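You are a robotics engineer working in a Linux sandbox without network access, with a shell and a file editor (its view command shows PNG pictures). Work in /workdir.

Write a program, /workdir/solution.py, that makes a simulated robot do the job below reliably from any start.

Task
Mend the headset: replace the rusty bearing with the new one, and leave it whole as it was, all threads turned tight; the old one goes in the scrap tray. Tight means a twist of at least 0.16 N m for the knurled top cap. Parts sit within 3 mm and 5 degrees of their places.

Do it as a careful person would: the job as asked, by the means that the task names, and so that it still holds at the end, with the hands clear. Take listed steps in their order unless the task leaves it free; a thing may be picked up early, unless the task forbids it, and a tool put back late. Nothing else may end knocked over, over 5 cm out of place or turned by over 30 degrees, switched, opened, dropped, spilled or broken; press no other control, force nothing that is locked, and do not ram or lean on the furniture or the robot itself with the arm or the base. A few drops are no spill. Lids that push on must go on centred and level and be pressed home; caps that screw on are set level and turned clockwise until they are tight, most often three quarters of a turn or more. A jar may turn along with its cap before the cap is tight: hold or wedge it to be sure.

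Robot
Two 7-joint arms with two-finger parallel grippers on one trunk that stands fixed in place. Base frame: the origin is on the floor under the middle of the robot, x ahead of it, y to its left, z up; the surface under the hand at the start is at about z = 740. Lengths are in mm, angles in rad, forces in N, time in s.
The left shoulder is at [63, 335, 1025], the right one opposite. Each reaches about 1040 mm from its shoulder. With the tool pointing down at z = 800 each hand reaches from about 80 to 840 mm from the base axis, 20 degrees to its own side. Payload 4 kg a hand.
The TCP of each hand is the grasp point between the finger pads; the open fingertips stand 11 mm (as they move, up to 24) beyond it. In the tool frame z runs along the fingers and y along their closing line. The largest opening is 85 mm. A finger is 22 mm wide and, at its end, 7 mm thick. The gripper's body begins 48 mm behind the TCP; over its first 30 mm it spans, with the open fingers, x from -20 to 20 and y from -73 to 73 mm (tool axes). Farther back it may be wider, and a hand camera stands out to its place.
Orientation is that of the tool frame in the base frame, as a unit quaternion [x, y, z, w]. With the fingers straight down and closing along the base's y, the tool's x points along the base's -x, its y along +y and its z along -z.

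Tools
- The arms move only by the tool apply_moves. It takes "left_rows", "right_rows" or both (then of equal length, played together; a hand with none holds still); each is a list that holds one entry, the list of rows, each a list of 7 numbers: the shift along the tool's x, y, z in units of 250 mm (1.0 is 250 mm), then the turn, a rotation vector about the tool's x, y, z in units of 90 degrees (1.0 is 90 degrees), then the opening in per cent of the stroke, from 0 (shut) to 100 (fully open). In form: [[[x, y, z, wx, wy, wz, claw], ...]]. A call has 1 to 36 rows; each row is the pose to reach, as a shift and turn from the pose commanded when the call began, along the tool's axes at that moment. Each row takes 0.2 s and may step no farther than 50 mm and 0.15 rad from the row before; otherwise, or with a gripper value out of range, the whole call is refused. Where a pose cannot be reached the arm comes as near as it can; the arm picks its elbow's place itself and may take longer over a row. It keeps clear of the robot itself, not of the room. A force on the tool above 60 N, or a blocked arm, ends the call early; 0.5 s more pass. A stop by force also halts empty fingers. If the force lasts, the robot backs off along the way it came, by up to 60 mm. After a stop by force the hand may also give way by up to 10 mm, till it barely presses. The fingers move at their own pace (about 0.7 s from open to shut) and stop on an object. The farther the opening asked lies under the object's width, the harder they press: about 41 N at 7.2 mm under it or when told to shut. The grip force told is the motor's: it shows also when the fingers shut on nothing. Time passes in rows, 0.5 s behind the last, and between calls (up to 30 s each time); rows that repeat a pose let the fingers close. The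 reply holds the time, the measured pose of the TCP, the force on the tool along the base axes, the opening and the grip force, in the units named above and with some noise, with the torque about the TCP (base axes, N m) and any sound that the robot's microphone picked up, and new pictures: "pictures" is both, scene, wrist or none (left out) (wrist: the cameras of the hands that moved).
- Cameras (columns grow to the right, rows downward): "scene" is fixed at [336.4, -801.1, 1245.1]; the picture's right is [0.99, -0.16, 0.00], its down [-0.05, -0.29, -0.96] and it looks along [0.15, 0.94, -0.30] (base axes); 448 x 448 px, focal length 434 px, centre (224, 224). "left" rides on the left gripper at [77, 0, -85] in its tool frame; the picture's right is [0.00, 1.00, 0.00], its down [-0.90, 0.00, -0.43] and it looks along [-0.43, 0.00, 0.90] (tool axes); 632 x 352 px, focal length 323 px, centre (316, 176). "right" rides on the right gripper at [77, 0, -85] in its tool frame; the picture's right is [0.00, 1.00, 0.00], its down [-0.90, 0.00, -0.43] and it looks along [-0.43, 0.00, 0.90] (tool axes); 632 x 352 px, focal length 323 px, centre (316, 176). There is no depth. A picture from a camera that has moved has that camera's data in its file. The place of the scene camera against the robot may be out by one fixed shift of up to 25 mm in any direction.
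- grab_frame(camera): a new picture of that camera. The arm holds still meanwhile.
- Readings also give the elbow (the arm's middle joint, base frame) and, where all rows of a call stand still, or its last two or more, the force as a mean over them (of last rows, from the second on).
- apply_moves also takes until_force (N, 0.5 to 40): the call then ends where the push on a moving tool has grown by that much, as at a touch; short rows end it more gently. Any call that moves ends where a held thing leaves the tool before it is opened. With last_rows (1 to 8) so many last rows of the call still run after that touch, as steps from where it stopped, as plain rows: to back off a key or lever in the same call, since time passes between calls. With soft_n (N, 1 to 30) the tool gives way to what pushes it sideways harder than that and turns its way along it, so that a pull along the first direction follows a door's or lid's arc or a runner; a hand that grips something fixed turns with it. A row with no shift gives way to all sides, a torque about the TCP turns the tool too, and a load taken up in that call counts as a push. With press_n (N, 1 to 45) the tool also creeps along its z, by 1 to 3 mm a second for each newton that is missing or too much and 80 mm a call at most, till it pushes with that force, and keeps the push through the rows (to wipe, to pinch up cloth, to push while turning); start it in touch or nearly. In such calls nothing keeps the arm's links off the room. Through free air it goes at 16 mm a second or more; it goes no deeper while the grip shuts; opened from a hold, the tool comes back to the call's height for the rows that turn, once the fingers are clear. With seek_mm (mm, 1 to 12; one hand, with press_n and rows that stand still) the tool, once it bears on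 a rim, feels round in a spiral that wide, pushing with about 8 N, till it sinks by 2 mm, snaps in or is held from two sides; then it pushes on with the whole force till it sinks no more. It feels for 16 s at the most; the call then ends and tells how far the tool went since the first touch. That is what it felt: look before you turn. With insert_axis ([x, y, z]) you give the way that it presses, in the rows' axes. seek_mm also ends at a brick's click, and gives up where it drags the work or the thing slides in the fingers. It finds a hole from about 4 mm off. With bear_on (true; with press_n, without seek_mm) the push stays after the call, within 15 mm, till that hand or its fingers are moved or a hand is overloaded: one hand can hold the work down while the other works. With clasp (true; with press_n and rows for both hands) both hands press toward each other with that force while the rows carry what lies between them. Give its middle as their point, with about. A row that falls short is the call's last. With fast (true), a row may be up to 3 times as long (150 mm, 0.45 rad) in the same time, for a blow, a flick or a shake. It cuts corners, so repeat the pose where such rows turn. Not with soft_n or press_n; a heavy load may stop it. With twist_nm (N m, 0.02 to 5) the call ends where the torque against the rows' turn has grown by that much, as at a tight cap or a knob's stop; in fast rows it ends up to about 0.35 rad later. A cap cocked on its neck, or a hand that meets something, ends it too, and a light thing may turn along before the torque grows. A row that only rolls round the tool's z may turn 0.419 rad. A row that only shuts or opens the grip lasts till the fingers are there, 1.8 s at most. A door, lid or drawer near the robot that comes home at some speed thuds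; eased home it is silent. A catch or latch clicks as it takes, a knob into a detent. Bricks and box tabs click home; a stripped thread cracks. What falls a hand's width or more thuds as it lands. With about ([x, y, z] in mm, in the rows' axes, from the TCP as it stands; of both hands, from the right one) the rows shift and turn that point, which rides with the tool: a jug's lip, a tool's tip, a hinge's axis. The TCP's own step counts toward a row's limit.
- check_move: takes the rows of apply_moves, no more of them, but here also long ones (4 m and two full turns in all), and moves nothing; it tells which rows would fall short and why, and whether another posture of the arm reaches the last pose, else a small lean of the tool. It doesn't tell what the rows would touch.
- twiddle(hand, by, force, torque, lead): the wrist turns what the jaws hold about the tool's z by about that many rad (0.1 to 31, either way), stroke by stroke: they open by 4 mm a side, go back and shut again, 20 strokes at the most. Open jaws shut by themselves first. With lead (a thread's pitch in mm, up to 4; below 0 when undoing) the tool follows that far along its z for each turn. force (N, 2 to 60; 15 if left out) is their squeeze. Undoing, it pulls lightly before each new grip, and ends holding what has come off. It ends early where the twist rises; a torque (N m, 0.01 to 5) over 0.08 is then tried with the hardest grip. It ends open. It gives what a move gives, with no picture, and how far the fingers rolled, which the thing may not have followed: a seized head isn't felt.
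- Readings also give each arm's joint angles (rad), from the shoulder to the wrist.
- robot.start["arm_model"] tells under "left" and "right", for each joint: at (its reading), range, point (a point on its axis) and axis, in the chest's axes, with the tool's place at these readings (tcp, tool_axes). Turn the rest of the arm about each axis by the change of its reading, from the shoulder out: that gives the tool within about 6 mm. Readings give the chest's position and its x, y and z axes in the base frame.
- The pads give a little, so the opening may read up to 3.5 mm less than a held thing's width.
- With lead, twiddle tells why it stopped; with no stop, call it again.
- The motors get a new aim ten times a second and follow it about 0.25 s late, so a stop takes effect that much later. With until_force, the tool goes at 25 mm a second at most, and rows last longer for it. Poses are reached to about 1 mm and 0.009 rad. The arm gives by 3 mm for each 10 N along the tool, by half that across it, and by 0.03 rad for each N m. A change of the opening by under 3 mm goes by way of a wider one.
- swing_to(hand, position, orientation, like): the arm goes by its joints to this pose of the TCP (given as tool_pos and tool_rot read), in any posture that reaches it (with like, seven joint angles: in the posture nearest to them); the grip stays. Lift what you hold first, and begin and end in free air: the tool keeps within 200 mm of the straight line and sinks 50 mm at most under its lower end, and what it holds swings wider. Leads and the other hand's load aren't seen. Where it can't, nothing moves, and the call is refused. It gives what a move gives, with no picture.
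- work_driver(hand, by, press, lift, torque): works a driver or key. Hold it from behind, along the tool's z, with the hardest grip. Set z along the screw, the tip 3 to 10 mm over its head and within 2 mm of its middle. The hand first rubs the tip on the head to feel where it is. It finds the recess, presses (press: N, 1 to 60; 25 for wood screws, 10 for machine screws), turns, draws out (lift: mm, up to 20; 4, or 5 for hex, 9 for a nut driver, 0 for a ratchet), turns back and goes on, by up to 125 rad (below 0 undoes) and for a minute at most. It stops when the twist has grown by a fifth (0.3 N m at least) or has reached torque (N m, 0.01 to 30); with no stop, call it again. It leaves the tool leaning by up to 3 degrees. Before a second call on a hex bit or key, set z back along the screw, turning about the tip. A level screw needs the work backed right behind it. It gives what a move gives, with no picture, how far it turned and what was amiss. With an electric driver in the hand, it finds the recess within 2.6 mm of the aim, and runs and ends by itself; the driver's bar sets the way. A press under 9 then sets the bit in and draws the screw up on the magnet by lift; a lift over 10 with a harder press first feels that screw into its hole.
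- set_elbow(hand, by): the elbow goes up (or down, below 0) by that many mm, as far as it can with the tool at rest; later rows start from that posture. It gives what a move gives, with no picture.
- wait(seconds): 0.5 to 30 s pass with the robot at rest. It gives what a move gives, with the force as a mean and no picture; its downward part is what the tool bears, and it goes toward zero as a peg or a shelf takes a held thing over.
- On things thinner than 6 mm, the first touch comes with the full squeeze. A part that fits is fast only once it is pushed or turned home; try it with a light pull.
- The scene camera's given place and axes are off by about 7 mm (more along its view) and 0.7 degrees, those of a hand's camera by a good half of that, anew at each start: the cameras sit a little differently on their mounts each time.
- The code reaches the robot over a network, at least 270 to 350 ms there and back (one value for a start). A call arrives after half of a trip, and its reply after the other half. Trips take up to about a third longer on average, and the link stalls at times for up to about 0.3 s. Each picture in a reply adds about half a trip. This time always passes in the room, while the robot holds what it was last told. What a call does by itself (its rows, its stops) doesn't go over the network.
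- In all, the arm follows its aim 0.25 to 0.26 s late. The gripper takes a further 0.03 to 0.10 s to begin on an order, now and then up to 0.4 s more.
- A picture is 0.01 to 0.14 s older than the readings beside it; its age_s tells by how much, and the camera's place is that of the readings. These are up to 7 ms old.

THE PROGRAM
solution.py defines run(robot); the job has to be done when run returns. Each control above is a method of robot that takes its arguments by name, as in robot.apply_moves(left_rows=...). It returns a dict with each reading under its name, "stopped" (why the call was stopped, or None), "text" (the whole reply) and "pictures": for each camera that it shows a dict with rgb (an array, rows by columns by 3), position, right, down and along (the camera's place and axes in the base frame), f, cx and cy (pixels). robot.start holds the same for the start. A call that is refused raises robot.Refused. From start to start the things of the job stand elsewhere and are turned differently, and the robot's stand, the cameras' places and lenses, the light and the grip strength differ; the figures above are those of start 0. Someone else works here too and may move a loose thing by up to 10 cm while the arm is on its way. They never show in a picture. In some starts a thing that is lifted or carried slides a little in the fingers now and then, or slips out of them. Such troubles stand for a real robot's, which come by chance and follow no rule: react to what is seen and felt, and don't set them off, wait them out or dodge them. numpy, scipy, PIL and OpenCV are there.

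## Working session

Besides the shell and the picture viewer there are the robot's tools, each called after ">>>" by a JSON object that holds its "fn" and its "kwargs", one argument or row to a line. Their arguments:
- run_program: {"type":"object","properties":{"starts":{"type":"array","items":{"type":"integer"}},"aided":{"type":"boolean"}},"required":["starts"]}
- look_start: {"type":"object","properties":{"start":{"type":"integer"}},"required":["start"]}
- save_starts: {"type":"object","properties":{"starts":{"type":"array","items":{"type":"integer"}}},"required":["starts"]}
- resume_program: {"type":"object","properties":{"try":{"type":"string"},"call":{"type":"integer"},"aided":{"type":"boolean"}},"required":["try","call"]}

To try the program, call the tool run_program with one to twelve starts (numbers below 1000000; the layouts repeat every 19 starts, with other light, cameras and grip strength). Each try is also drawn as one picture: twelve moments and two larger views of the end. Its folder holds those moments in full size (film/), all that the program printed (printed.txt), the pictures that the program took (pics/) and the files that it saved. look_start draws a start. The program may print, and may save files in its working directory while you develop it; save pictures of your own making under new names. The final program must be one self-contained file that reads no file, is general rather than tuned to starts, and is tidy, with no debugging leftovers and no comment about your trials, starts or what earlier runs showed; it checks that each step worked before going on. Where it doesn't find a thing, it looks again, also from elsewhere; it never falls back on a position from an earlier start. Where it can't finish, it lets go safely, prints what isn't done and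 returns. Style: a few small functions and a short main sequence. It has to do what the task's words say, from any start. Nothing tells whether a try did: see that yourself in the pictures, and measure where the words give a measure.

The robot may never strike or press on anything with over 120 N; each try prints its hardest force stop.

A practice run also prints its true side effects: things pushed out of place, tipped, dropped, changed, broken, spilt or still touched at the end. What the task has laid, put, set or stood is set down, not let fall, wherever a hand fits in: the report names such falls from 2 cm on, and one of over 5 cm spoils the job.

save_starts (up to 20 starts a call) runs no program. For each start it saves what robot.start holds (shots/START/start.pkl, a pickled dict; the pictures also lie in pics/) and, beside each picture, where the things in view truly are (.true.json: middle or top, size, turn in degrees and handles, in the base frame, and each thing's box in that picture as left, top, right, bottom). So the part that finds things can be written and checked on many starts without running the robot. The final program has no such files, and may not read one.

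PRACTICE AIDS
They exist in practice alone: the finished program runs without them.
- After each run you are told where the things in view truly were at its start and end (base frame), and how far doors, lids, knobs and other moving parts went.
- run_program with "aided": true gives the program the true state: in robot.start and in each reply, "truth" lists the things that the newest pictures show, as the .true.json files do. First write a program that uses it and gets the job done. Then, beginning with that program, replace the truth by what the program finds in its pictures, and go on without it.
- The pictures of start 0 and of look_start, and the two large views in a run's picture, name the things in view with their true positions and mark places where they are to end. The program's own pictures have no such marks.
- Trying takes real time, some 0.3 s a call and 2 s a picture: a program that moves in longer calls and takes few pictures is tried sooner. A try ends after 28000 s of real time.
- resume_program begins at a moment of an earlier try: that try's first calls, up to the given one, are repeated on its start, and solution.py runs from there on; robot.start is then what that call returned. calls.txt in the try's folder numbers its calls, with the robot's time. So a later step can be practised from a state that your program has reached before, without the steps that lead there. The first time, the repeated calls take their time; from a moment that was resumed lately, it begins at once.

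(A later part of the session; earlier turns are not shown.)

View /workdir/runs/021_start0/film.png

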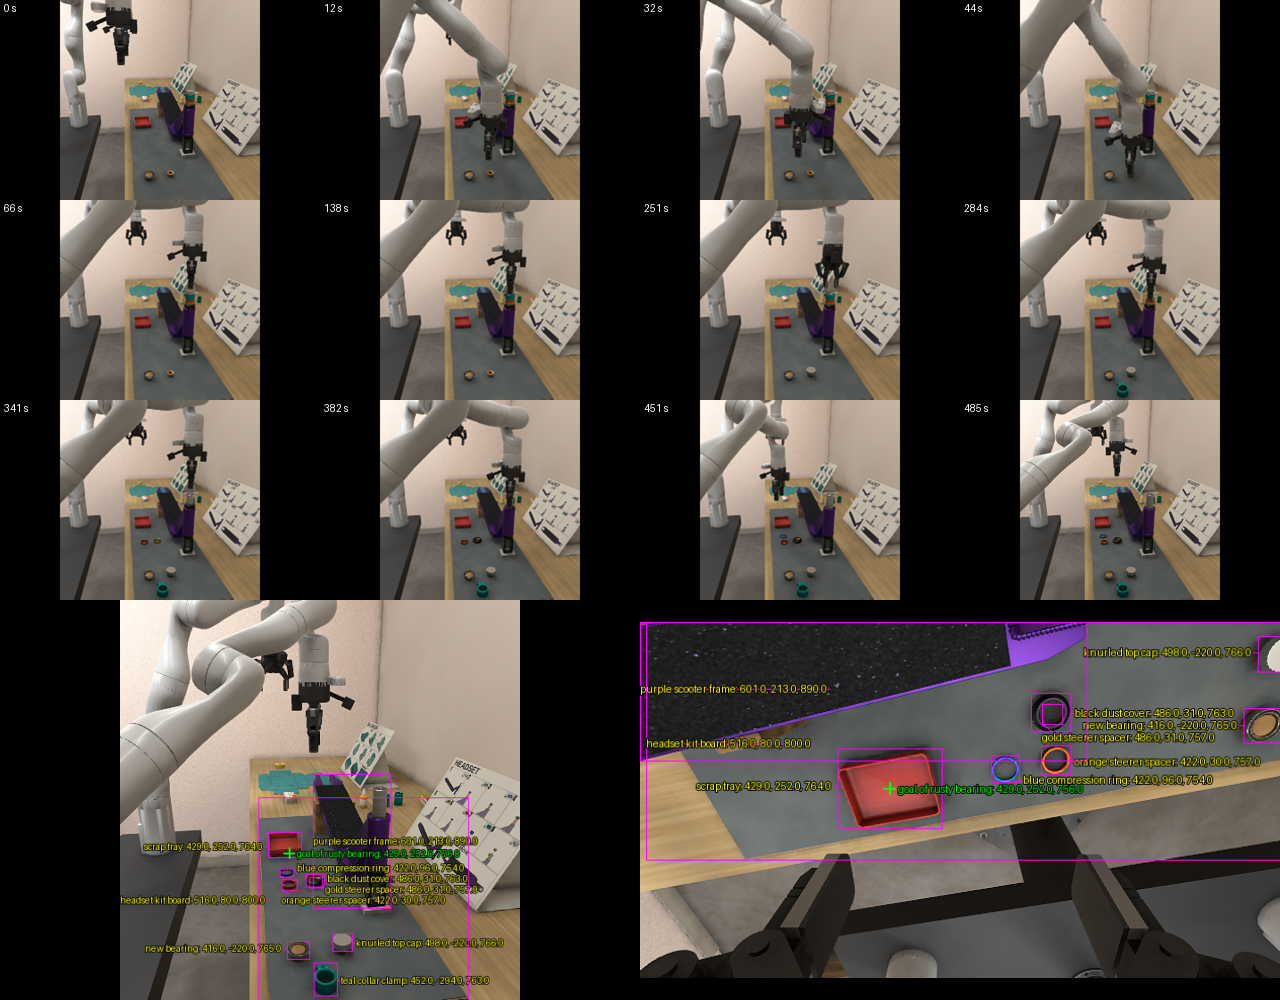

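```bash
cd /workdir && for s in 3 5; do n=$(grep -n "bring(rusty" runs/021_start$s/trace.txt | head -1 | cut -d: -f1); sed -n "$((n+6)),$((n+48))p" runs/021_start$s/trace.txt | grep -v detect | cut -c1-170; done; for s in 0 3 5; do echo S$s; grep -E "held \[|left the tool|> bring|thud" runs/021_start$s/trace.txt | cut -c1-130 | tr '\n' '|' | sed 's/  */ /g'; echo; done
```

```text
 < feel_top = 224.23
 > take_off(rusty bearing,224.23)
  > straddle(rusty bearing,219.40)
   #106 t411.7    [650.6, -89.2, 248.8] [-19.7, -0.0] F 1.0  op 54.7   
   #107 t412.7    [650.0, -91.1, 248.9] [-20.2, -0.0] F 0.9  op 54.7   
   #108 t414.0   until_f=8 [651.0, -90.3, 241.6] [-20.2, -0.0] F 0.4  op 54.7   
  #109 t415.4    [651.9, -90.4, 243.0] [-20.2, 0.1] F 3.2  op 40.5   
  #110 t419.7   until_f=20 [650.8, -90.0, 326.0] [-20.1, 0.3] F 0.4  op 40.5   
 < take_off = True
 > scrap(rusty bearing)
  #111 t425.2    [514.5, 202.2, 189.5] [-20.0, 0.2] F 0.9  op 40.5   PIC30
  > look_for(scrap tray,spot_tray)
  < look_for = [482.0, 250.2]
  > set_down(rusty bearing,[482.0, 250.2],4)
   #112 t427.7    [483.9, 250.6, 44.7] [-20.0, -0.2] F 0.8  op 29.8   
  < set_down = False
 < scrap = False
 > feel_top(rusty bearing)
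  #113 t433.5    [650.8, -89.1, 325.9] [-20.1, 0.1] F 1.3  op 32.9   PIC31
  > follow_kit(view)
  < follow_kit = False
  #114 t439.6   until_f=5 [649.8, -88.9, 242.3] [-20.0, 0.1] F 0.5  op 32.9 row 23 : the force on the tool changed by as much as was asked; the commanded pose now lie  
 < feel_top = 219.33
 #115 t441.1    [649.8, -89.2, 241.2] [-20.1, 0.0] F 0.8  op 54.8   
 #116 t442.9    [648.8, -87.9, 324.4] [-20.1, 0.0] F 0.1  op 54.8   
 > pick_up(rusty bearing)
  > locate(rusty bearing)
   #117 t446.2    [450.4, -93.5, 210.0] [-19.5, 0.0] F 1.2  op 85.2   PIC32
   > guess(rusty bearing,view,())
   > guess(rusty bearing,view,())
   #118 t448.7    [460.4, -279.8, 211.5] [-19.9, 0.1] F 0.9  op 85.2   PIC33
   > guess(rusty bearing,view,())
   > guess(rusty bearing,view,())
   #119 t452.5    [458.4, 138.9, 209.1] [-19.9, 0.1] F 0.8  op 85.2   PIC34
   > guess(rusty bearing,view,())
   < guess = [484.8, 255.6, 0.0, 0.0, 0.0]
   > examine(rusty bearing,[484.8, 255.6, 0.0, 0.0, 0.0])
    > grasp_for(rusty bearing)
 < feel_top = 224.13
 > take_off(rusty bearing,224.13)
  > straddle(rusty bearing,219.40)
   #99 t403.9    [652.0, -138.5, 249.1] [-19.6, -0.2] F 0.8  op 53.7   
   #100 t405.0    [652.1, -140.0, 249.9] [-20.1, 0.5] F 0.8  op 53.7   
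   #101 t406.2   until_f=8 [652.0, -139.7, 241.8] [-20.1, 0.4] F 0.7  op 53.7   
  #102 t407.7    [652.3, -139.6, 242.3] [-20.1, -0.2] F 1.3  op 40.2   
  #103 t412.0   until_f=20 [651.4, -140.2, 324.7] [-20.0, -0.1] F 0.8  op 40.2   
 < take_off = True
 > scrap(rusty bearing)
  #104 t414.5    [522.2, -140.7, 235.4] [-20.3, 0.3] F 2.2  op 29.5 row 8 : the held thing left the tool; the commanded pose is now the measured one ['heard: thud'] PIC30
  > look_for(scrap tray,spot_tray)
   #105 t417.2    [449.7, -58.7, 431.6] [-0.1, -0.1] F 0.7  op 29.5   PIC31
  < look_for = [483.0, 200.6]
  > set_down(rusty bearing,[483.0, 200.6],4)
   #106 t422.9    [482.6, 201.2, 46.5] [-19.6, 0.2] F 1.1  op 29.5   
  < set_down = False
 < scrap = False
 > feel_top(rusty bearing)
  #107 t428.2    [649.8, -138.4, 326.6] [-20.0, 0.3] F 1.2  op 32.5   PIC32
  > follow_kit(view)
  < follow_kit = False
  #108 t434.1   until_f=5 [651.7, -139.1, 242.0] [-20.0, -0.2] F 1.2  op 32.5 row 23 : the force on the tool changed by as much as was asked; the commanded pose now lie  
 < feel_top = 218.83
 #109 t436.0    [651.8, -138.8, 242.0] [-20.0, -0.2] F 0.6  op 54.0   
 #110 t437.9    [650.4, -140.5, 326.3] [-20.0, -0.2] F 0.5  op 54.0   
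 > pick_up(rusty bearing)
  > locate(rusty bearing)
   #111 t440.9    [450.6, -141.9, 208.6] [-20.1, 0.1] F 0.6  op 85.1   PIC33
   > guess(rusty bearing,view,())
   < guess = [543.9, -86.6, 0.0, 0.0, 0.0]
   > examine(rusty bearing,[543.9, -86.6, 0.0, 0.0, 0.0])
    > grasp_for(rusty bearing)
    < grasp_for = [543.9, -86.6, 22.4, -20.0, 0.0]
    #112 t443.4    [544.2, -85.8, 141.2] [-20.1, 0.2] F 0.6  op 60.5   PIC34
    #113 t445.1    [543.6, -86.9, 77.0] [-20.1, 0.2] F 0.4  op 60.5   PIC35
   < examine = True
     pose [544.6, -86.2, -0.0, 0.0, 0.0] flipped False TRUE [543.0, -86.0] z0..7 yaw 58.0 tilt 180
  > grasp_for(rusty bearing)
  < grasp_for = [544.6, -86.2, 22.4, -20.0, 0.0]
  #114 t453.7    [544.8, -87.0, 41.8] [-19.6, 0.2] F 0.5  op 54.1   
  #115 t455.4   until_f=8 [545.1, -85.8, 24.0] [-19.9, -0.1] F 0.5  op 54.1   
S0
> bring(top cap,park)| #31 t233.0 twidd hand=right by=-9.4 lead=-1.0 force=30 [601.0, -89.9, 308.9] [9.9, -0.1] F 1.2 op 35.7 it has come off its th| held [0.8, 0.8, 20.9] tilt 0.14|> bring(clamp,park)|> bring(orange spacer,park)|> bring(gold spacer,park)|> bring(dust cover,park)| held [-1.1, 0.6, 16.2] tilt 0.00|> bring(compression ring,park)|> bring(rusty bearing,scrap)| #104 t423.6 [459.4, 178.8, 190.3] [-19.8, 0.2] F 1.5 op 30.2 row 17 : the held thing left the tool; the commanded pose is no|
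S3
> bring(top cap,park)| #40 t237.7 twidd hand=right by=-9.4 lead=-1.0 force=30 [650.7, -90.1, 308.7] [0.1, -0.2] F 1.0 op 35.5 it has come off its th| held [0.6, -0.9, 22.6] tilt 0.23|> bring(clamp,park)|> bring(orange spacer,park)|> bring(gold spacer,park)|> bring(dust cover,park)| held [0.4, -1.5, 16.5] tilt 0.00|> bring(compression ring,park)|> bring(rusty bearing,scrap)|> bring(new bearing,put_on)| held [-0.0, -0.9, 17.8] tilt 0.00|> bring(compression ring,put_on)| held [0.8, -1.2, 23.5] tilt 0.00| held [0.7, -1.0, 23.5] tilt 0.00| held [2.3, -1.0, 21.1] tilt 0.00| held [-0.7, -1.4, 27.6] tilt 0.00|> bring(dust cover,put_on)| held [1.9, -0.9, 16.6] tilt 0.00| held [1.9, -1.2, 16.6] tilt 0.00| held [1.7, -1.1, 16.6] tilt 0.00|> bring(gold spacer,put_on)| held [-0.7, -0.9, 23.3] tilt 0.00| #194 t644.5 [651.6, -91.0, 303.1] [-20.1, 0.0] F 1.5 op 33.2 row 2 : the held thing left the tool; the commanded pose is now| held [-0.8, -0.9, 23.1] tilt 0.00|> bring(orange spacer,put_on)| held [-0.1, -1.4, 23.3] tilt 0.00| held [0.1, -1.1, 23.3] tilt 0.00| held [-0.2, -0.9, 23.3] tilt 0.00|> bring(clamp,put_on)| held [3.8, -1.0, 19.9] tilt 0.00| held [4.0, -0.7, 19.9] tilt 0.00| held [4.0, -0.9, 19.9] tilt 0.00| held [4.0, -0.7, 19.9] tilt 0.00| held [3.9, -0.9, 19.9] tilt 0.00| held [3.6, -0.8, 19.9] tilt 0.00| held [3.9, -0.8, 19.9] tilt 0.00| held [0.1, -1.2, 23.1] tilt 0.00| held [-0.7, -0.8, 23.0] tilt 0.00|> bring(top cap,put_on)| held [1.4, -0.8, 20.3] tilt 0.00| held [1.3, -1.3, 20.3] tilt 0.00|
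S5
> bring(top cap,park)| #32 t231.6 twidd hand=right by=-9.4 lead=-1.0 force=30 [651.4, -140.3, 308.8] [-0.3, 0.0] F 1.3 op 35.9 it has come off its t| held [0.4, -0.3, 20.9] tilt -0.00|> bring(clamp,park)|> bring(orange spacer,park)|> bring(gold spacer,park)|> bring(dust cover,park)| held [-0.7, 0.0, 16.5] tilt 0.00|> bring(compression ring,park)|> bring(rusty bearing,scrap)| #104 t414.5 [522.2, -140.7, 235.4] [-20.3, 0.3] F 2.2 op 29.5 row 8 : the held thing left the tool; the commanded pose is no|> bring(new bearing,put_on)| held [-0.6, 0.1, 18.2] tilt 0.00|> bring(compression ring,put_on)| held [-0.8, -0.2, 23.0] tilt 0.00|> bring(dust cover,put_on)| held [0.7, -0.2, 16.8] tilt 0.00|> bring(gold spacer,put_on)| held [-0.1, -0.2, 23.0] tilt 0.00|> bring(orange spacer,put_on)| held [0.1, -0.0, 23.0] tilt 0.00| held [0.6, -0.1, 23.0] tilt 0.00| held [0.3, 0.1, 23.0] tilt 0.00| held [0.5, -0.1, 23.0] tilt 0.00|
```

```bash
cd /workdir && grep -l "left the tool" runs/*/trace.txt runs/*/calls.txt 2>/dev/null; ls runs/021_start0; head -c 600 runs/021_start0/calls.txt; cat runs/021_start0/printed.txt | head
```

```text
runs/020_start6/trace.txt
runs/021_start0/trace.txt
runs/021_start3/trace.txt
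runs/021_start5/trace.txt
calls.txt
film
film.png
log.pkl
pics
printed.txt
solution.py
trace.txt
1 3.8 s apply_moves
2 6.4 s apply_moves
3 10.3 s apply_moves
4 11.9 s apply_moves
5 13.9 s apply_moves
6 16.2 s apply_moves
7 18.5 s apply_moves
8 20.6 s apply_moves
9 24.8 s apply_moves
10 27.1 s apply_moves
11 31.2 s apply_moves
12 33.5 s apply_moves
13 38.6 s apply_moves
14 40.7 s apply_moves
15 44.0 s apply_moves
16 46.6 s apply_moves
17 51.2 s apply_moves
18 53.0 s apply_moves
19 58.8 s apply_moves
20 62.2 s apply_moves
21 65.8 s apply_moves
22 68.3 s apply_moves
23 69.9 s apply_moves
24 71.2 s apply_moves
25 72.8 s apply_moves
26 74.2 s apply_moves
27 138.0 s twiddle
28 139.1 s apply_movStopped, as the rusty bearing is not to be seen. Not done: scrap the rusty bearing, put on the new bearing, put on the compression ring, put on the dust cover, put on the gold spacer, put on the orange spacer, put on the clamp, put on the top cap, tighten the top cap
t 485.2 retries: examine(new bearing)=True scrap(rusty bearing)@426
```

```bash
cd /workdir && for s in 0 3 5; do echo S$s; awk '/> bring/{print} /> set_down/{f=1} f&&/until_f=3/{print substr($0,1,110); f=0} /> straddle/{g=0}' runs/021_start$s/trace.txt | head -14 | sed 's/row.*//' | tr '\n' '|' | sed 's/  */ /g;s/> bring/\n/g'; echo; done; n=$(grep -n "bring(compression ring,put_on" runs/021_start3/trace.txt | head -1 | cut -d: -f1); sed -n "$n,\$p" runs/021_start3/trace.txt | grep -vE "detect|grasp_for|follow_kit|confirm|check_hold|locate|lug_h" | sed 's/the force on the tool.*now lie/TOUCH/' | cut -c1-130 | head -150
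```

```text
S0

(top cap,park)| #34 t242.4 until_f=3 [498.0, -219.9, 35.2] [-19.9, -0.2] F 0.9 op 35.7 |
(clamp,park)| #45 t270.6 until_f=3 [451.5, -298.9, 22.9] [-90.8, 0.0] F 0.8 op 37.6 |
(orange spacer,park)| #60 t305.0 until_f=3 [422.0, 30.1, 23.4] [-19.9, -0.2] F 1.5 op 35.7 |
(gold spacer,park)| #71 t333.2 until_f=3 [486.1, 30.4, 23.2] [-20.1, -0.1] F 0.8 op 35.6 |
(dust cover,park)| #83 t365.1 until_f=3 [485.4, 31.7, 22.2] [-20.1, 0.2] F 1.5 op 45.4 |
(compression ring,park)| #94 t394.8 until_f=3 [421.2, 96.7, 23.1] [-20.0, -0.1] F 0.6 op 35.8 |
(rusty bearing,scrap)|
S3

(top cap,park)| #43 t247.5 until_f=3 [545.6, -220.1, 35.6] [-20.1, -0.1] F 1.2 op 35.5 |
(clamp,park)| #55 t276.8 until_f=3 [500.3, -301.1, 22.7] [-91.6, -0.2] F 1.3 op 37.8 |
(orange spacer,park)| #67 t307.1 until_f=3 [470.6, 28.7, 24.0] [-20.0, 0.1] F 0.8 op 35.6 |
(gold spacer,park)| #78 t336.2 until_f=3 [534.6, 31.1, 23.1] [-19.8, 0.0] F 1.6 op 35.0 |
(dust cover,park)| #89 t366.1 until_f=3 [535.8, 32.8, 22.3] [-19.9, -0.1] F 1.1 op 44.3 |
(compression ring,park)| #101 t396.8 until_f=3 [471.7, 95.1, 23.3] [-20.1, -0.1] F 1.1 op 35.6 |
(rusty bearing,scrap)| #127 t476.4 until_f=3 [483.5, 247.8, 26.5] [-20.1, 0.1] F 1.0 op 40.4 |
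S5

(top cap,park)| #35 t240.9 until_f=3 [547.1, -271.5, 35.8] [-20.0, 0.1] F 1.1 op 35.9 |
(clamp,park)| #47 t269.6 until_f=3 [502.1, -349.0, 23.1] [-90.2, 0.0] F 0.6 op 37.6 |
(orange spacer,park)| #59 t299.5 until_f=3 [472.1, -20.9, 24.2] [-20.0, -0.1] F 1.4 op 34.9 |
(gold spacer,park)| #70 t327.9 until_f=3 [535.8, -20.2, 24.1] [-20.0, 0.2] F 0.6 op 35.2 |
(dust cover,park)| #83 t359.9 until_f=3 [535.5, -21.1, 22.6] [-19.9, -0.0] F 1.0 op 45.7 |
(compression ring,park)| #94 t389.0 until_f=3 [471.4, 44.7, 23.7] [-20.0, -0.0] F 1.1 op 35.5 |
(rusty bearing,scrap)| #123 t470.7 until_f=3 [483.1, 200.3, 27.3] [-19.9, -0.0] F 0.7 op 40.9 |
> bring(compression ring,put_on)
 > pick_up(compression ring)
   #146 t524.4    [471.1, 94.0, 72.7] [-20.0, -0.3] F 0.6  op 50.1   PIC43
     pose [471.4, 93.7, 0.0, 0.0, 0.0] flipped False TRUE [472.0, 95.0] z0..5 yaw -90.0 tilt 0
  #147 t526.0    [473.0, 92.3, 38.7] [-20.0, 0.3] F 1.2  op 50.1   
  #148 t527.7   until_f=8 [470.1, 93.6, 21.5] [-20.1, 0.5] F 1.4  op 50.1   
  #149 t528.9    [470.7, 94.9, 22.7] [-20.0, -0.5] F 1.0  op 50.1   
  #150 t530.1    [471.2, 93.6, 22.7] [-20.0, -0.5] F 0.6  op 50.1   
  #151 t531.4    [472.1, 94.0, 22.3] [-20.0, 0.5] F 0.9  op 50.1   
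  #152 t532.8    [471.1, 93.7, 23.3] [-20.1, 0.3] F 1.1  op 35.6   
 < pick_up = True
 > put_on(compression ring)
  #153 t537.7    [647.3, -89.0, 324.4] [-19.8, -0.1] F 0.1  op 35.6   PIC44
    held [0.8, -1.2, 23.5] tilt 0.00
  > enter(compression ring,276)
   #154 t541.2   until_f=4 [652.3, -87.7, 298.2] [-19.8, -0.2] F 1.2  op 35.6 row 11 : TOUCH  
   #155 t542.6    [652.3, -87.8, 305.8] [-19.8, -0.1] F 0.9  op 35.6   PIC45
     held [0.7, -1.0, 23.5] tilt 0.00
   #156 t545.7   until_f=4 [650.1, -89.3, 296.7] [-20.2, -0.0] F 1.7  op 35.6 row 8 : TOUCHs  
   #157 t547.0    [650.4, -90.0, 304.5] [-20.3, -0.1] F 0.5  op 35.6   PIC46
     held [2.3, -1.0, 21.1] tilt 0.00
   #158 t549.9   until_f=4 [653.3, -90.0, 296.0] [-19.8, 0.4] F 1.4  op 35.6 row 8 : TOUCHs  
   #159 t551.1    [654.0, -89.0, 304.3] [-19.7, 0.4] F 0.4  op 35.6   PIC47
     held [-0.7, -1.4, 27.6] tilt 0.00
   #160 t554.0   until_f=4 [651.1, -89.4, 294.6] [-20.1, -0.4] F 3.1  op 35.6   
  < enter = True
  #161 t557.4   until_f=9 [651.0, -89.3, 248.4] [-20.1, -0.2] F 2.1  op 35.6   
  #162 t558.9    [650.4, -88.5, 247.5] [-20.1, -0.1] F 0.9  op 49.5   
  #163 t560.6    [648.5, -89.0, 322.9] [-20.0, -0.1] F 1.2  op 49.5   
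  > feel_top(compression ring)
   #164 t561.9    [650.0, -90.0, 324.4] [-20.0, -0.1] F 0.8  op 33.6   PIC48
   #165 t567.4   until_f=5 [650.7, -89.1, 251.3] [-20.1, -0.1] F 2.6  op 33.6 row 21 : TOUCH  
  < feel_top = 228.33
 < put_on = True
> bring(dust cover,put_on)
 > pick_up(dust cover)
   #166 t572.6    [531.9, 31.3, 72.6] [-19.7, 0.3] F 0.2  op 58.5   PIC49
     pose [535.8, 31.3, 6.0, 0.0, 0.0] flipped False TRUE [536.0, 33.0] z6..17 yaw -79.0 tilt 0
  #167 t574.2    [537.5, 31.0, 46.1] [-20.1, 0.0] F 1.2  op 58.5   
  #168 t576.0   until_f=8 [536.9, 31.0, 23.2] [-20.1, 0.0] F 0.9  op 58.5   
  #169 t577.3    [536.4, 30.6, 22.2] [-20.1, 0.0] F 0.3  op 58.5   
  #170 t578.8    [536.4, 30.6, 22.4] [-20.1, 0.0] F 0.8  op 44.3   
 < pick_up = True
 > put_on(dust cover)
  #171 t585.6    [652.5, -88.4, 324.0] [-19.6, -0.2] F 1.0  op 44.3   PIC50
    held [1.9, -0.9, 16.6] tilt 0.00
  > enter(dust cover,276)
   #172 t590.3   until_f=4 [653.2, -89.2, 286.8] [-20.0, -0.2] F 3.8  op 44.3   
   #173 t591.5    [653.4, -88.2, 292.5] [-20.0, -0.2] F 0.4  op 44.3   PIC51
     held [1.9, -1.2, 16.6] tilt 0.00
   #174 t594.4   until_f=4 [652.7, -89.0, 287.0] [-20.1, 0.1] F 2.4  op 44.3   
   #175 t595.6    [651.7, -88.2, 292.7] [-20.1, 0.1] F 1.4  op 44.3   PIC52
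     held [1.7, -1.1, 16.6] tilt 0.00
   #176 t598.5   until_f=4 [652.7, -89.8, 286.3] [-20.1, 0.1] F 2.2  op 44.3   
  < enter = True
  #177 t601.7   until_f=9 [652.6, -90.0, 241.5] [-20.0, -0.2] F 8.8  op 44.3   
  #178 t603.2    [651.8, -90.2, 235.7] [-19.8, 0.1] F 0.7  op 58.5   
  #179 t605.0    [651.8, -89.4, 322.2] [-19.8, 0.1] F 0.9  op 58.5   
  > feel_top(dust cover)
   #180 t606.3    [649.8, -90.0, 324.0] [-19.8, 0.1] F 1.3  op 33.1   PIC53
   #181 t611.4   until_f=5 [650.7, -90.7, 258.9] [-19.9, -0.1] F 2.0  op 33.1 row 19 : TOUCH  
  < feel_top = 235.93
 < put_on = True
> bring(gold spacer,put_on)
 > pick_up(gold spacer)
   #182 t616.3    [534.1, 32.0, 73.0] [-19.9, -0.1] F 1.4  op 49.8   PIC54
     pose [534.4, 30.8, 0.0, 0.0, 0.0] flipped False TRUE [535.0, 32.0] z0..10 yaw -76.0 tilt 0
  #183 t617.8    [534.8, 31.6, 44.4] [-19.9, -0.1] F 0.6  op 49.8   
  #184 t619.6   until_f=8 [534.7, 31.1, 23.3] [-20.4, 0.3] F 0.5  op 49.8   
  #185 t620.9    [533.9, 30.6, 22.7] [-20.1, 0.1] F 0.6  op 49.8   
  #186 t622.5    [534.0, 30.9, 23.1] [-20.1, 0.0] F 1.2  op 35.2   
 < pick_up = True
 > put_on(gold spacer)
  #187 t627.4    [650.5, -88.6, 325.5] [-20.0, 0.2] F 0.7  op 35.2   PIC55
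    held [-0.7, -0.9, 23.3] tilt 0.00
  > enter(gold spacer,276)
   #188 t631.1   until_f=4 [650.1, -88.9, 291.4] [-20.0, -0.1] F 0.5  op 35.2   
  < enter = True
  #189 t633.8   until_f=9 [650.2, -89.6, 258.6] [-20.0, -0.2] F 4.9  op 35.2   
  #190 t635.6    [650.2, -89.3, 254.6] [-20.1, -0.1] F 0.7  op 50.2   
  #191 t637.3    [651.1, -89.5, 323.9] [-20.0, 0.2] F 0.4  op 50.2   
  > feel_top(gold spacer)
   #192 t638.5    [650.9, -89.6, 323.6] [-20.1, 0.2] F 0.6  op 33.3   PIC56
   #193 t643.1   until_f=5 [650.6, -89.1, 266.8] [-19.6, -0.1] F 0.9  op 34.9 row 17 : TOUCH  
  < feel_top = 243.83
 < put_on = False
 > feel_top(gold spacer)
  #194 t644.5    [651.6, -91.0, 303.1] [-20.1, 0.0] F 1.5  op 33.2 row 2 : the held thing left the tool; the commanded pose is now
  #195 t648.1   until_f=5 [650.9, -90.3, 268.9] [-20.1, 0.0] F 1.8  op 33.2 row 11 : TOUCH  
 < feel_top = 245.93
 > take_off(gold spacer,245.93)
  > straddle(gold spacer,236.40)
   #196 t649.5    [651.5, -91.4, 270.8] [-20.2, 0.0] F 0.6  op 49.3   
   #197 t650.6    [650.4, -89.9, 270.9] [-20.2, 0.1] F 0.9  op 49.3   
   #198 t652.1   until_f=8 [650.7, -89.9, 257.6] [-20.2, 0.1] F 1.1  op 49.3   
   #199 t653.3    [650.2, -89.1, 258.4] [-19.7, 0.1] F 0.5  op 49.3   
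   #200 t654.5    [649.1, -89.1, 259.2] [-19.7, 0.0] F 1.3  op 49.3   
   #201 t655.7    [650.1, -89.0, 257.9] [-19.7, 0.1] F 0.9  op 49.3   
   #202 t657.0    [649.5, -90.6, 259.6] [-20.2, 0.2] F 0.3  op 49.3   
  #203 t658.5    [649.3, -89.3, 258.9] [-20.2, -0.2] F 1.9  op 35.3   
  #204 t662.3   until_f=20 [649.7, -89.8, 323.9] [-20.0, -0.0] F 0.7  op 35.3   
 < take_off = True
 > put_on(gold spacer)
  #205 t663.6    [650.0, -90.3, 324.5] [-20.0, -0.1] F 0.9  op 35.3   PIC58
    held [-0.8, -0.9, 23.1] tilt 0.00
  > enter(gold spacer,276)
   #206 t667.3   until_f=4 [650.3, -89.4, 292.0] [-20.1, -0.1] F 1.1  op 35.3   
  < enter = True
  #207 t670.1   until_f=9 [650.4, -88.7, 258.7] [-20.1, -0.1] F 6.0  op 35.3   
  #208 t671.6    [650.3, -88.9, 253.6] [-20.1, 0.2] F 0.7  op 49.9   
  #209 t673.3    [650.0, -87.6, 322.3] [-20.1, 0.2] F 1.1  op 49.9   
  > feel_top(gold spacer)
   #210 t674.6    [650.9, -89.7, 324.6] [-19.8, -0.2] F 1.0  op 33.2   PIC59
   #211 t679.1   until_f=5 [650.0, -90.3, 269.0] [-19.9, 0.2] F 1.6  op 33.2 row 16 : TOUCH  
  < feel_top = 246.03
 < put_on = True
> bring(orange spacer,put_on)
 > pick_up(orange spacer)
   #212 t684.4    [472.3, 26.1, 71.3] [-19.9, -0.2] F 0.6  op 49.8   PIC60
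     pose [471.2, 28.0, 0.0, 0.0, 0.0] flipped False TRUE [472.0, 29.0] z0..10 yaw -87.0 tilt 0
  #213 t685.8    [471.8, 28.7, 45.3] [-20.0, 0.2] F 0.7  op 49.8   
  #214 t687.6   until_f=8 [470.5, 27.3, 23.8] [-20.0, 0.2] F 0.9  op 49.8   
  #215 t688.9    [470.9, 28.3, 22.8] [-20.0, -0.2] F 0.6  op 49.8   
  #216 t690.4    [471.0, 28.2, 23.1] [-20.0, -0.2] F 0.9  op 35.5   
 < pick_up = True
 > put_on(orange spacer)
  #217 t695.3    [653.0, -91.3, 325.0] [-20.0, -0.0] F 1.0  op 35.5   PIC61
    held [-0.1, -1.4, 23.3] tilt 0.00
  > enter(orange spacer,276)
   #218 t699.1   until_f=4 [650.1, -88.5, 297.3] [-20.0, -0.0] F 1.4  op 35.5 row 12 : TOUCH  
   #219 t700.4    [648.9, -87.5, 304.4] [-20.0, -0.0] F 0.9  op 35.5   PIC62
     held [0.1, -1.1, 23.3] tilt 0.00
   #220 t703.2   until_f=4 [650.3, -89.1, 293.6] [-20.0, 0.1] F 0.6  op 35.5   
   #221 t704.5    [650.0, -88.4, 299.3] [-20.0, 0.2] F 1.1  op 35.5   PIC63
     held [-0.2, -0.9, 23.3] tilt 0.00
   #222 t707.4   until_f=4 [650.8, -89.3, 291.7] [-20.0, 0.2] F 2.5  op 35.5   
  < enter = True
  #223 t709.6   until_f=9 [650.6, -89.7, 268.3] [-20.0, -0.3] F 3.1  op 35.5   
  #224 t711.1    [651.4, -88.7, 265.6] [-20.0, -0.3] F 1.0  op 49.5   
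  #225 t712.6    [651.2, -90.8, 324.9] [-19.9, 0.1] F 1.3  op 49.5   
  > feel_top(orange spacer)
   #226 t714.1    [651.0, -90.7, 325.0] [-19.9, 0.1] F 1.3  op 33.5   PIC64
   #227 t718.3   until_f=5 [650.9, -89.9, 278.3] [-19.9, -0.1] F 0.3  op 33.5 row 15 : TOUCH  
  < feel_top = 255.33
 < put_on = True
> bring(clamp,put_on)
 > pick_up(clamp)
   #228 t724.5    [498.4, -298.6, 70.2] [-93.1, -0.2] F 0.3  op 52.6   PIC65
     pose [499.1, -301.3, 0.0, 0.0, 0.0] flipped False TRUE [500.0, -294.0] z0..22 yaw -93.0 tilt 0
  #229 t725.9    [497.9, -301.5, 56.5] [-92.6, 0.1] F 0.8  op 52.6   
```

```bash
cd /workdir && ls runs/; ls runs/015_start1 runs/011_start3; grep -n -A14 -i "take_off(rusty\|remove(rusty" runs/015_start1/trace.txt | sed 's/the force on the tool.*now lie/TOUCH/' | cut -c1-150 | head -40; grep -n "rusty" dev/v1.py
```

```text
002_start8
003_start8
004_start8
005_start8
006_start8
007_start8
008_start0
008_start1
008_start2
008_start8
009_start0
009_start3
009_start4
009_start5
009_start6
009_start8
010_start0
010_start3
010_start5
011_start0
011_start3
011_start5
012_start4
012_start6
012_start7
013_start4
013_start6
013_start7
014_start4
015_start1
015_start7
016_start4
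017_start4
018_start10
018_start15
018_start5
019_start10
019_start15
020_start4
020_start6
021_start0
021_start3
021_start5
runs/011_start3:
calls.txt
film
film.png
pics
printed.txt
solution.py

runs/015_start1:
calls.txt
film
film.png
log.pkl
pics
printed.txt
solution.py
trace.txt
244: > take_off(rusty bearing)
245-  > feel_top(0.00)
246-   #120 t400.6 apply  [549.9, -136.2, 319.3] [-0.2, 0.3, 0.2] F [-0.4, -0.3, -0.4] Tz 0.02 op 32.6 g 0.1   
247-   #121 t401.6 apply  [549.7, -138.8, 317.1] [-0.3, 0.1, 0.1] F [0.0, -1.6, -0.3] Tz 0.01 op 32.6 g 0.0   
248-   #122 t402.7 apply  [551.2, -139.4, 316.8] [0.2, 0.0, 0.2] F [-0.7, -0.9, 0.5] Tz 0.0 op 32.6 g 0.1   
249-   #123 t407.5 apply {'until_force': 5} [551.3, -139.4, 247.3] [0.1, 0.0, 0.1] F [-0.7, -0.2, 1.0] Tz 0.03 op 32.6 g 0.1 stopped in row 20 (right 
250-  < feel_top = 224.13
251-  #124 t408.9 apply  [550.9, -140.3, 248.3] [0.1, -0.1, 0.1] F [0.3, -0.1, -0.4] Tz -0.01 op 54.1 g 0.1   
252-  #125 t409.9 apply  [551.4, -139.0, 242.3] [-0.3, 0.2, 0.1] F [0.0, 0.6, -0.8] Tz 0.01 op 54.1 g 0.1   
253-  #126 t410.9 apply  [551.1, -140.3, 241.6] [-0.3, 0.2, 0.1] F [-0.1, -0.6, 0.2] Tz 0.01 op 54.1 g 0.1   
254-  #127 t411.9 apply  [550.6, -138.8, 242.0] [0.1, -0.1, 0.1] F [-0.6, 0.4, -0.7] Tz 0.03 op 54.1 g 0.1   
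255-  #128 t412.9 apply  [550.6, -138.9, 242.0] [0.1, -0.1, 0.1] F [-0.1, -0.3, -0.3] Tz 0.01 op 54.1 g 0.0   
256-  > close_on(rusty bearing,[550.7, -138.7, 217.0, 0.0, 0.0])
257-   #129 t414.6 apply  [551.5, -139.4, 242.1] [0.2, -0.1, 0.1] F [0.5, 1.2, -0.4] Tz 0.02 op 39.9 g 40.0   PIC24
258-  < close_on = True
1:"""Swap the rusty bearing of a scooter headset, with the right arm and its hand camera.
329:        self.rusty = Part('rusty bearing', 40, 7, 217, 4.6, tube('brown', 20.3, 14.9, 7))
332:        self.parts = [self.rusty, self.new, *self.stack, self.cap]
708:        job.bring(job.rusty, job.scrap)
```

```bash
cd /workdir && sed -n 258,280p runs/015_start1/trace.txt | sed 's/the force on the tool.*now lie/TOUCH/' | cut -c1-150; for r in 009_start0 009_start3 009_start5 009_start8 010_start0 010_start3 010_start5 011_start0 011_start3 011_start5 008_start0 008_start8; do echo "== $r: $(wc -l < runs/$r/printed.txt) $(grep -ciE 'left the tool' runs/$r/printed.txt)"; done; for r in 008_start0 008_start8 009_start0 009_start3 009_start5 009_start8; do echo == $r; grep -iE "left the tool|lost|slip|drop" runs/$r/printed.txt | cut -c1-200 | head -8; done
```

```text
  < close_on = True
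  > lift_off(rusty bearing)
   #130 t418.7 apply {'until_force': 20} [550.9, -138.2, 320.0] [-0.3, 0.1, 0.1] F [0.0, 0.7, 0.3] Tz 0.01 op 39.9 g 39.9   
  < lift_off = True
 < take_off = True
 > scrap(rusty bearing)
  > set_down(rusty bearing,[383.0, 197.7],4)
   #131 t424.0 apply  [382.7, 197.3, 38.6] [-0.1, -0.1, 0.5] F [0.1, 0.5, 0.4] Tz 0.02 op 39.9 g 40.2   
   #132 t426.1 apply {'until_force': 3} [383.4, 196.0, 28.9] [-0.1, -0.1, 0.5] F [-0.6, -0.1, -0.1] Tz 0.02 op 39.9 g 39.5 stopped in row 7 (right han
   #133 t427.5 apply  [383.4, 196.0, 28.9] [-0.1, -0.1, 0.5] F [0.6, 0.8, -0.1] Tz -0.05 op 52.4 g 0.1   
   #134 t428.9 apply  [382.0, 197.0, 78.9] [-0.1, -0.1, 0.5] F [0.0, 0.3, 1.0] Tz 0.0 op 52.4 g 0.0   PIC25
   < detect(view,brown,((4,0,0)),[382.6, 196.5, 4.0, 0.0, 0.0],8) = ([383.1, 196.7, 4.0, 0.0, 0.0],0.47)
  < set_down = True
 < scrap = True
> bring(new bearing,put_on)
 > pick_up(new bearing)
  > locate(new bearing)
   #135 t432.7 apply  [365.1, -270.2, 78.3] [0.3, 0.0, 0.2] F [-0.3, -0.8, 0.2] Tz -0.03 op 54.5 g 0.1   PIC26
   < detect(view,steel,([10.0, 0.0, 0.0]),[366.2, -269.4, 10.0, 0.0, 0.0],40) = ([365.6, -269.0, 10.0, 0.0, 0.0],0.66)
  #136 t434.2 apply  [366.1, -270.2, 40.3] [0.3, 0.1, 0.2] F [-0.6, 0.0, 0.0] Tz -0.02 op 54.5 g 0.0   
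  #137 t435.7 apply {'until_force': 8} [364.4, -269.1, 27.2] [-0.1, 0.2, 0.1] F [0.0, 0.6, -1.0] Tz 0.01 op 54.5 g 0.1   
  #138 t436.7 apply  [365.3, -270.4, 27.5] [-0.1, 0.1, 0.1] F [0.0, 0.6, 0.3] Tz 0.02 op 54.5 g 0.1   
  #139 t437.7 apply  [365.1, -270.4, 27.4] [-0.1, 0.2, 0.1] F [-0.2, 0.3, 0.2] Tz 0.01 op 54.5 g 0.0   
== 009_start0: 4 0
== 009_start3: 3 0
== 009_start5: 4 0
== 009_start8: 2 0
== 010_start0: 73 1
== 010_start3: 18 0
== 010_start5: 25 0
== 011_start0: 16 0
== 011_start3: 21 0
== 011_start5: 25 0
== 008_start0: 7 1
== 008_start8: 12 0
== 008_start0
LOST 55.0 open 32.7 gf 0.0 (array([ 11.1,  16.1, -74.2]), 0) stopped in row 7 (right hand): the held thing left the tool; the commanded pose is now the measured one ["right joints allow a turn about t
== 008_start8
== 009_start0
== 009_start3
== 009_start5
== 009_start8
```

```bash
cd /workdir && for r in 011_start0 011_start3 011_start5 010_start0 010_start3; do echo == $r; cut -c1-260 runs/$r/printed.txt | head -24; done; grep -n "def run" -A45 runs/011_start3/solution.py | cut -c1-170 | tail -60
```

```text
== 011_start0
tw t 79.3 [ 601.6  -89.6 1055.9] [ 0.1  0.3 10.1] F [-0.5  0.5  0.1] op 53.7  ['fingers rolled: -9.617', 'strokes: 5']
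tw t 151.1 [ 601.4  -89.3 1058.4] [-0.7  0.   9.8] F [-1.   0.1 -0.1] op 53.7  ['fingers rolled: -12.566', 'strokes: 5']
tw t 170.8 [ 600.1  -89.6 1064.5] [-0.6  0.   9.6] F [ 0.1  0.5 -0.2] op 36.2 it has come off its thread and is still held ['fingers rolled: -3.142', 'strokes: 2']
cap 7 36.2 [ -0.3   0.  -24.5] 0
cap 98 0.0 [ -4.5  39.8 -66.6] 34
LOST
park t 302.4 [ 580.9 -250.6  776.2] [  0.1  -0.1 -90. ] F [ 1.  -0.8 -0.4] op 37.7 stopped in row 15 (right hand): the force on the tool changed by as mu 
orange 6 34.7 [ -1.1  -0.3 -18.7] 0
orange 23 0.0 [  -2.4 -124.7  -72.1] 0
LOST
park t 375.1 [ 421.  -304.4  775.3] [-0.3  0.   0. ] F [-0.1 -0.6  0.5] op 34.7 stopped in row 15 (right hand): the force on the tool changed by as mu 
dust 6 44.0 [ 0.1  0.2 -2.5] 0
dust 61 44.0 [ 0.  -0.2  3. ] 0
dust 108 43.6 [-0.6  0.   9. ] 0
park t 563.6 [ 421.5 -305.1  774. ] [ 0.  -0.1  0. ] F [-0.4 -1.1 -0.4] op 43.7 stopped in row 18 (right hand): the force on the tool changed by as mu 
{'name': 'black dust cover', 'centre': [421.0, -305.0, 763.0], 'size': [44.0, 44.0, 11.0], 'yaw': -90.0, 'tilt': 0, 'foot_top_z': [758.0, 769.0]}
== 011_start3
tw t 78.4 [ 650.1  -88.2 1056.5] [-0.3  0.2  0.5] F [-0.4  0.4 -0.8] op 53.8  ['fingers rolled: -9.442', 'strokes: 5']
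tw t 149.6 [ 651.5  -89.8 1059.5] [ 0.7 -0.1  0.3] F [-0.2 -0.1 -0.6] op 53.8  ['fingers rolled: -12.566', 'strokes: 5']
tw t 169.4 [ 651.1  -89.9 1065.4] [0.9 0.  0.3] F [-1.2 -0.1  0.1] op 36.3 it has come off its thread and is still held ['fingers rolled: -3.142', 'strokes: 2']
cap 6 36.3 [  0.4  -0.5 -25.5] 0
cap 139 0.0 [ -0.1 -14.8 -66.6] 34
LOST
park t 345.9 [ 631.1 -247.8  776.5] [  0.1   0.3 -90.1] F [-0.1  0.2  0.8] op 37.8 stopped in row 14 (right hand): the force on the tool changed by as mu 
orange 6 34.5 [ -0.7  -0.3 -17.6] 0
orange 13 34.5 [ -1.1  -0.1 -13. ] 0
orange 26 34.4 [-0.9 -0.1 -8.6] 0
orange 80 34.4 [-0.8  0.3 -4.7] 0
orange 107 34.4 [-1.2  0.4 -2. ] 0
orange 146 34.4 [-1.2 -0.2  0.6] 0
park t 532.0 [ 552.3 -304.6  775.2] [ 0.   0.  -0.1] F [0.1 0.2 0.7] op 34.4 stopped in row 15 (right hand): the force on the tool changed by as mu 
park t 565.6 [ 469.6 -303.7  776.2] [0.  0.2 0. ] F [-0.7  0.2  0.6] op 34.9 stopped in row 14 (right hand): the force on the tool changed by as mu 
dust 6 44.4 [ -0.9  -0.2 -10.8] 0
dust 27 44.4 [-0.8 -0.5 -8. ] 0
dust 86 44.1 [-0.8  0.   1.2] 0
dust 99 44.1 [-1.4 -0.2  8. ] 0
park t 754.6 [ 472.6 -304.7  774.3] [-0.1  0.   0.1] F [ 0.2 -0.4  0. ] op 44.1 stopped in row 18 (right hand): the force on the tool changed by as mu 
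{'name': 'black dust cover', 'centre': [471.0, -305.0, 763.0], 'size': [44.0, 44.0, 11.0], 'yaw': -90.0, 'tilt': 0, 'foot_top_z': [758.0, 769.0]}
== 011_start5
tw t 76.4 [ 650.7 -139.2 1056.4] [-0.5 -0.2  0.7] F [-1.  -0.2  0. ] op 53.4  ['fingers rolled: -9.442', 'strokes: 5']
tw t 149.7 [ 650.9 -139.6 1060.1] [ 0.9 -0.5  0.9] F [ 0.9 -0.4 -0.5] op 53.4  ['fingers rolled: -12.566', 'strokes: 5']
tw t 169.3 [ 651.4 -139.6 1065.7] [ 0.7 -0.3  0.6] F [ 0.5  0.6 -0.8] op 36.1 it has come off its thread and is still held ['fingers rolled: -3.142', 'strokes: 2']
cap 6 35.4 [  0.8  -0.5 -25.6] 0
cap 53 0.0 [  1.7  69.4 -66.9] 0
LOST
park t 258.4 [ 630.5 -300.7  778.1] [  0.   0. -90.] F [ 0.2 -0.7  1. ] op 37.8 stopped in row 12 (right hand): the force on the tool changed by as mu 
orange 6 34.6 [ -0.2   0.3 -16. ] 0
orange 13 34.6 [  1.4  -0.2 -20.5] 0
orange 20 34.6 [  0.2   0.4 -18.2] 0
orange 33 34.6 [  0.5  -0.2 -15.4] 0
orange 40 34.2 [  0.5   0.4 -12. ] 0
orange 47 34.2 [ 0.6  0.2 -9.7] 0
orange 80 34.2 [ 0.3  0.3 -7.4] 0
orange 107 34.2 [ 0.6 -0.5 -5.5] 0
park t 444.4 [ 550.5 -355.6  775.2] [ 0.  -0.2  0. ] F [-0.1  0.7 -0.5] op 34.2 stopped in row 16 (right hand): the force on the tool changed by as mu 
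park t 477.0 [ 471.4 -355.4  775. ] [0.1 0.  0. ] F [0.7 0.5 0.8] op 34.9 stopped in row 15 (right hand): the force on the tool changed by as mu 
dust 6 44.2 [ -0.6  -0.1 -11.8] 1
dust 47 44.2 [-3.3 -0.1 -7.6] 1
dust 53 44.0 [-3.  -0.3 -4. ] 0
dust 93 44.0 [-3.7 -0.1 -1.2] 0
dust 101 44.0 [-2.9 -0.5  4.5] 0
dust 121 44.0 [-3.7  0.4  6.6] 0
park t 667.2 [ 471.8 -353.6  774. ] [0.  0.3 0.1] F [1.  0.5 0.8] op 44.0 stopped in row 18 (right hand): the force on the tool changed by as mu 
== 010_start0
lift z=774.6 F=-0.7 31.1 open 39.9 gf 40.4 [  0.5  -0.2 -19.6] 0 
LOST 34.5 [436.4 110.4 900.4]
   T new bearing [437.0, 16.0, 755.0] [40.0, 40.0, 7.0] -90.0 0 [752.0, 759.0]
lift z=776.0 F=0.3 49.7 open 0.0 gf 33.1 [-44.5  42.2 -26. ] 0 stopped in row 3 (right hand): the held thing left the tool;
LOST 52.7 [435.9 109.7 900.9]
   T new bearing [392.0, 59.0, 755.0] [40.0, 40.0, 7.0] -90.0 0 [752.0, 759.0]
lift z=867.5 F=-0.5 68.2 open 0.0 gf 30.7 [ -27.2  -31.4 -117.6] 0 
LOST 69.8 [435.3 110.2 900. ]
   T new bearing [392.0, 59.0, 755.0] [40.0, 40.0, 7.0] -90.0 0 [752.0, 759.0]
lift z=864.9 F=0.4 85.5 open 0.0 gf 30.2 [ -27.2  -31.7 -131.5] 0 
LOST 86.9 [435.8 109.6 899.5]
   T new bearing [392.0, 59.0, 755.0] [40.0, 40.0, 7.0] -90.0 0 [752.0, 759.0]
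lift z=866.0 F=0.1 101.5 open 0.0 gf 32.8 [ -26.9  -30.4 -111. ] 0 
LOST 103.1 [435.4 110.2 901.2]
   T new bearing [392.0, 59.0, 755.0] [40.0, 40.0, 7.0] -90.0 0 [752.0, 759.0]
lift z=864.1 F=0.0 117.9 open 0.0 gf 26.6 [ -27.5  -29.6 -118.7] 0 
LOST 119.4 [436.  110.9 899.5]
   T new bearing [392.0, 59.0, 755.0] [40.0, 40.0, 7.0] -90.0 0 [752.0, 759.0]
lift z=866.7 F=0.5 134.7 open 0.1 gf 32.5 [ -27.5  -32.  -131.8] 0 
LOST 136.1 [436.3 109.3 899.3]
   T new bearing [392.0, 59.0, 755.0] [40.0, 40.0, 7.0] -90.0 0 [752.0, 759.0]
lift z=863.6 F=-0.5 151.2 open 0.0 gf 30.6 [ -27.3  -29.4 -117.1] 0 
LOST 152.7 [435.1 110.2 900.8]
   T new bearing [392.0, 59.0, 755.0] [40.0, 40.0, 7.0] -90.0 0 [752.0, 759.0]
== 010_start3
lift z=774.8 F=-0.9 29.9 open 40.1 gf 33.0 [  0.    0.2 -19.4] 0 
LOST 32.4 [486.1 100.9 894.5]
   T new bearing [486.0, 7.0, 755.0] [40.0, 40.0, 7.0] -90.0 0 [752.0, 759.0]
lift z=774.8 F=-0.1 46.6 open 40.0 gf 33.6 [ -0.4   0.  -19.2] 0 
LOST 73.5 [484.   62.7 882.2]
   T new bearing [486.0, -48.0, 755.0] [40.0, 40.0, 7.0] -90.0 0 [752.0, 759.0]
lift z=774.6 F=0.6 88.7 open 40.0 gf 33.7 [  1.1   0.1 -18.8] 1 
lift z=774.5 F=0.0 190.6 open 40.0 gf 33.6 [ -0.3   0.  -19.3] 0 
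LOST 229.8 [ 486.5 -116.3 1075.8]
   T new bearing [483.0, -25.0, 755.0] [40.0, 40.0, 7.0] -90.0 0 [752.0, 759.0]
lift z=774.8 F=-1.0 243.9 open 39.9 gf 33.9 [ -0.2   0.4 -19. ] 0 
LOST 282.8 [ 484.3 -121.  1082.6]
   T new bearing [485.0, -97.0, 755.0] [40.0, 40.0, 7.0] -90.0 0 [752.0, 759.0]
lift z=774.6 F=0.0 293.6 open 40.2 gf 33.2 [  0.4   0.5 -18.7] 0 
lift z=774.5 F=-1.1 399.0 open 40.4 gf 33.6 [ -0.2  -0.1 -19.1] 0 
LOST 430.6 [ 486.8  -61.2 1034.7]
   T new bearing [486.0, 32.0, 755.0] [40.0, 40.0, 7.0] -90.0 0 [752.0, 759.0]
end 431.8
59:def run(robot):
60-    h = Hand(robot, 'right'); l = Hand(robot, 'left')
61-    l.move(V(250,520,1250))
62-    B = np.array(find(robot.start,'new bearing')['centre']); X,Y = B[0]+185.2, B[1]+130.3
63-    def snap(name):
64-        r=robot.grab_frame(camera='right'); t=find(r,name); return t
65-    def test(name,w,T):
66-        last=None; t0=h.r['t']
67-        while h.r['t']<t0+T:
68-            h.move(V(X-130,Y+200,830),V(X-130,Y,830),V(X-130,Y+200,830),V(X-130,Y,830),step=30,pictures='wrist')
69-            t=find(h.r,name); d=np.round(t['centre']-h.pos,1) if t else None
70-            if last is None or d is None or np.abs(d-last).max()>1.6 or h.opening<w-3:
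71-                print(name, round(h.r['t']-t0), h.opening, d, t and t['tilt']); last=d
72-            if h.opening<w-3: print('LOST'); return False
73-        return True
74-    def take(w,zt,yaw=0):
75-        h.move(V(*h.aim[:2],max(h.aim[2],830)),V(X-130,Y,830),V(X-130,Y,1080),rot=down(yaw),gap=w+14) if h.aim[2]<1000 else None
76-        h.move(V(X,Y,1085),rot=down(yaw),gap=w+14); h.settle([X,Y,1075],down(yaw)); h.settle([X,Y,zt+reach(w)],down(yaw)); h.grip(0)
77-    def off():
78-        h.move(V(X,Y,1075),step=15); h.move(V(X-130,Y,1075),V(X-130,Y,830))
79-    def park(p,w,z=800):
80-        h.move(V(*p,830),V(*p,z)); h.settle([*p,z]); h.move(V(*p,z-36),step=2,until_force=3); h.show('park'); h.grip(w+14); h.move(h.aim+[0,0,50],pictures='wrist')
81-    take(36,1031)
82-    for i in range(6):
83-        h.resync(robot.twiddle(hand='right', by=-31, lead=-1.0, force=30)); h.show('tw')
84-        if h.opening<40: break
85-    h.gap=0; h.move(h.aim+[0,0,25],step=8); h.move(V(X-130,Y,1090),rot=down(0)); h.move(V(X-130,Y,830))
86-    if test('cap',36,150): park([X-105,Y-130],36,808)
87-    take(38,1009,-90); off(); park([X-20,Y-160],38)
88-    take(35,998.5); off()
89-    if test('orange',35,150): park([X-100,Y-215],35)
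90-    take(35,988.5); off(); park([X-180,Y-215],35)
91-    take(44,972); off()
92-    if test('dust',44,150): park([X-180,Y-215],44,805)
93-    print(snap('dust'))
```

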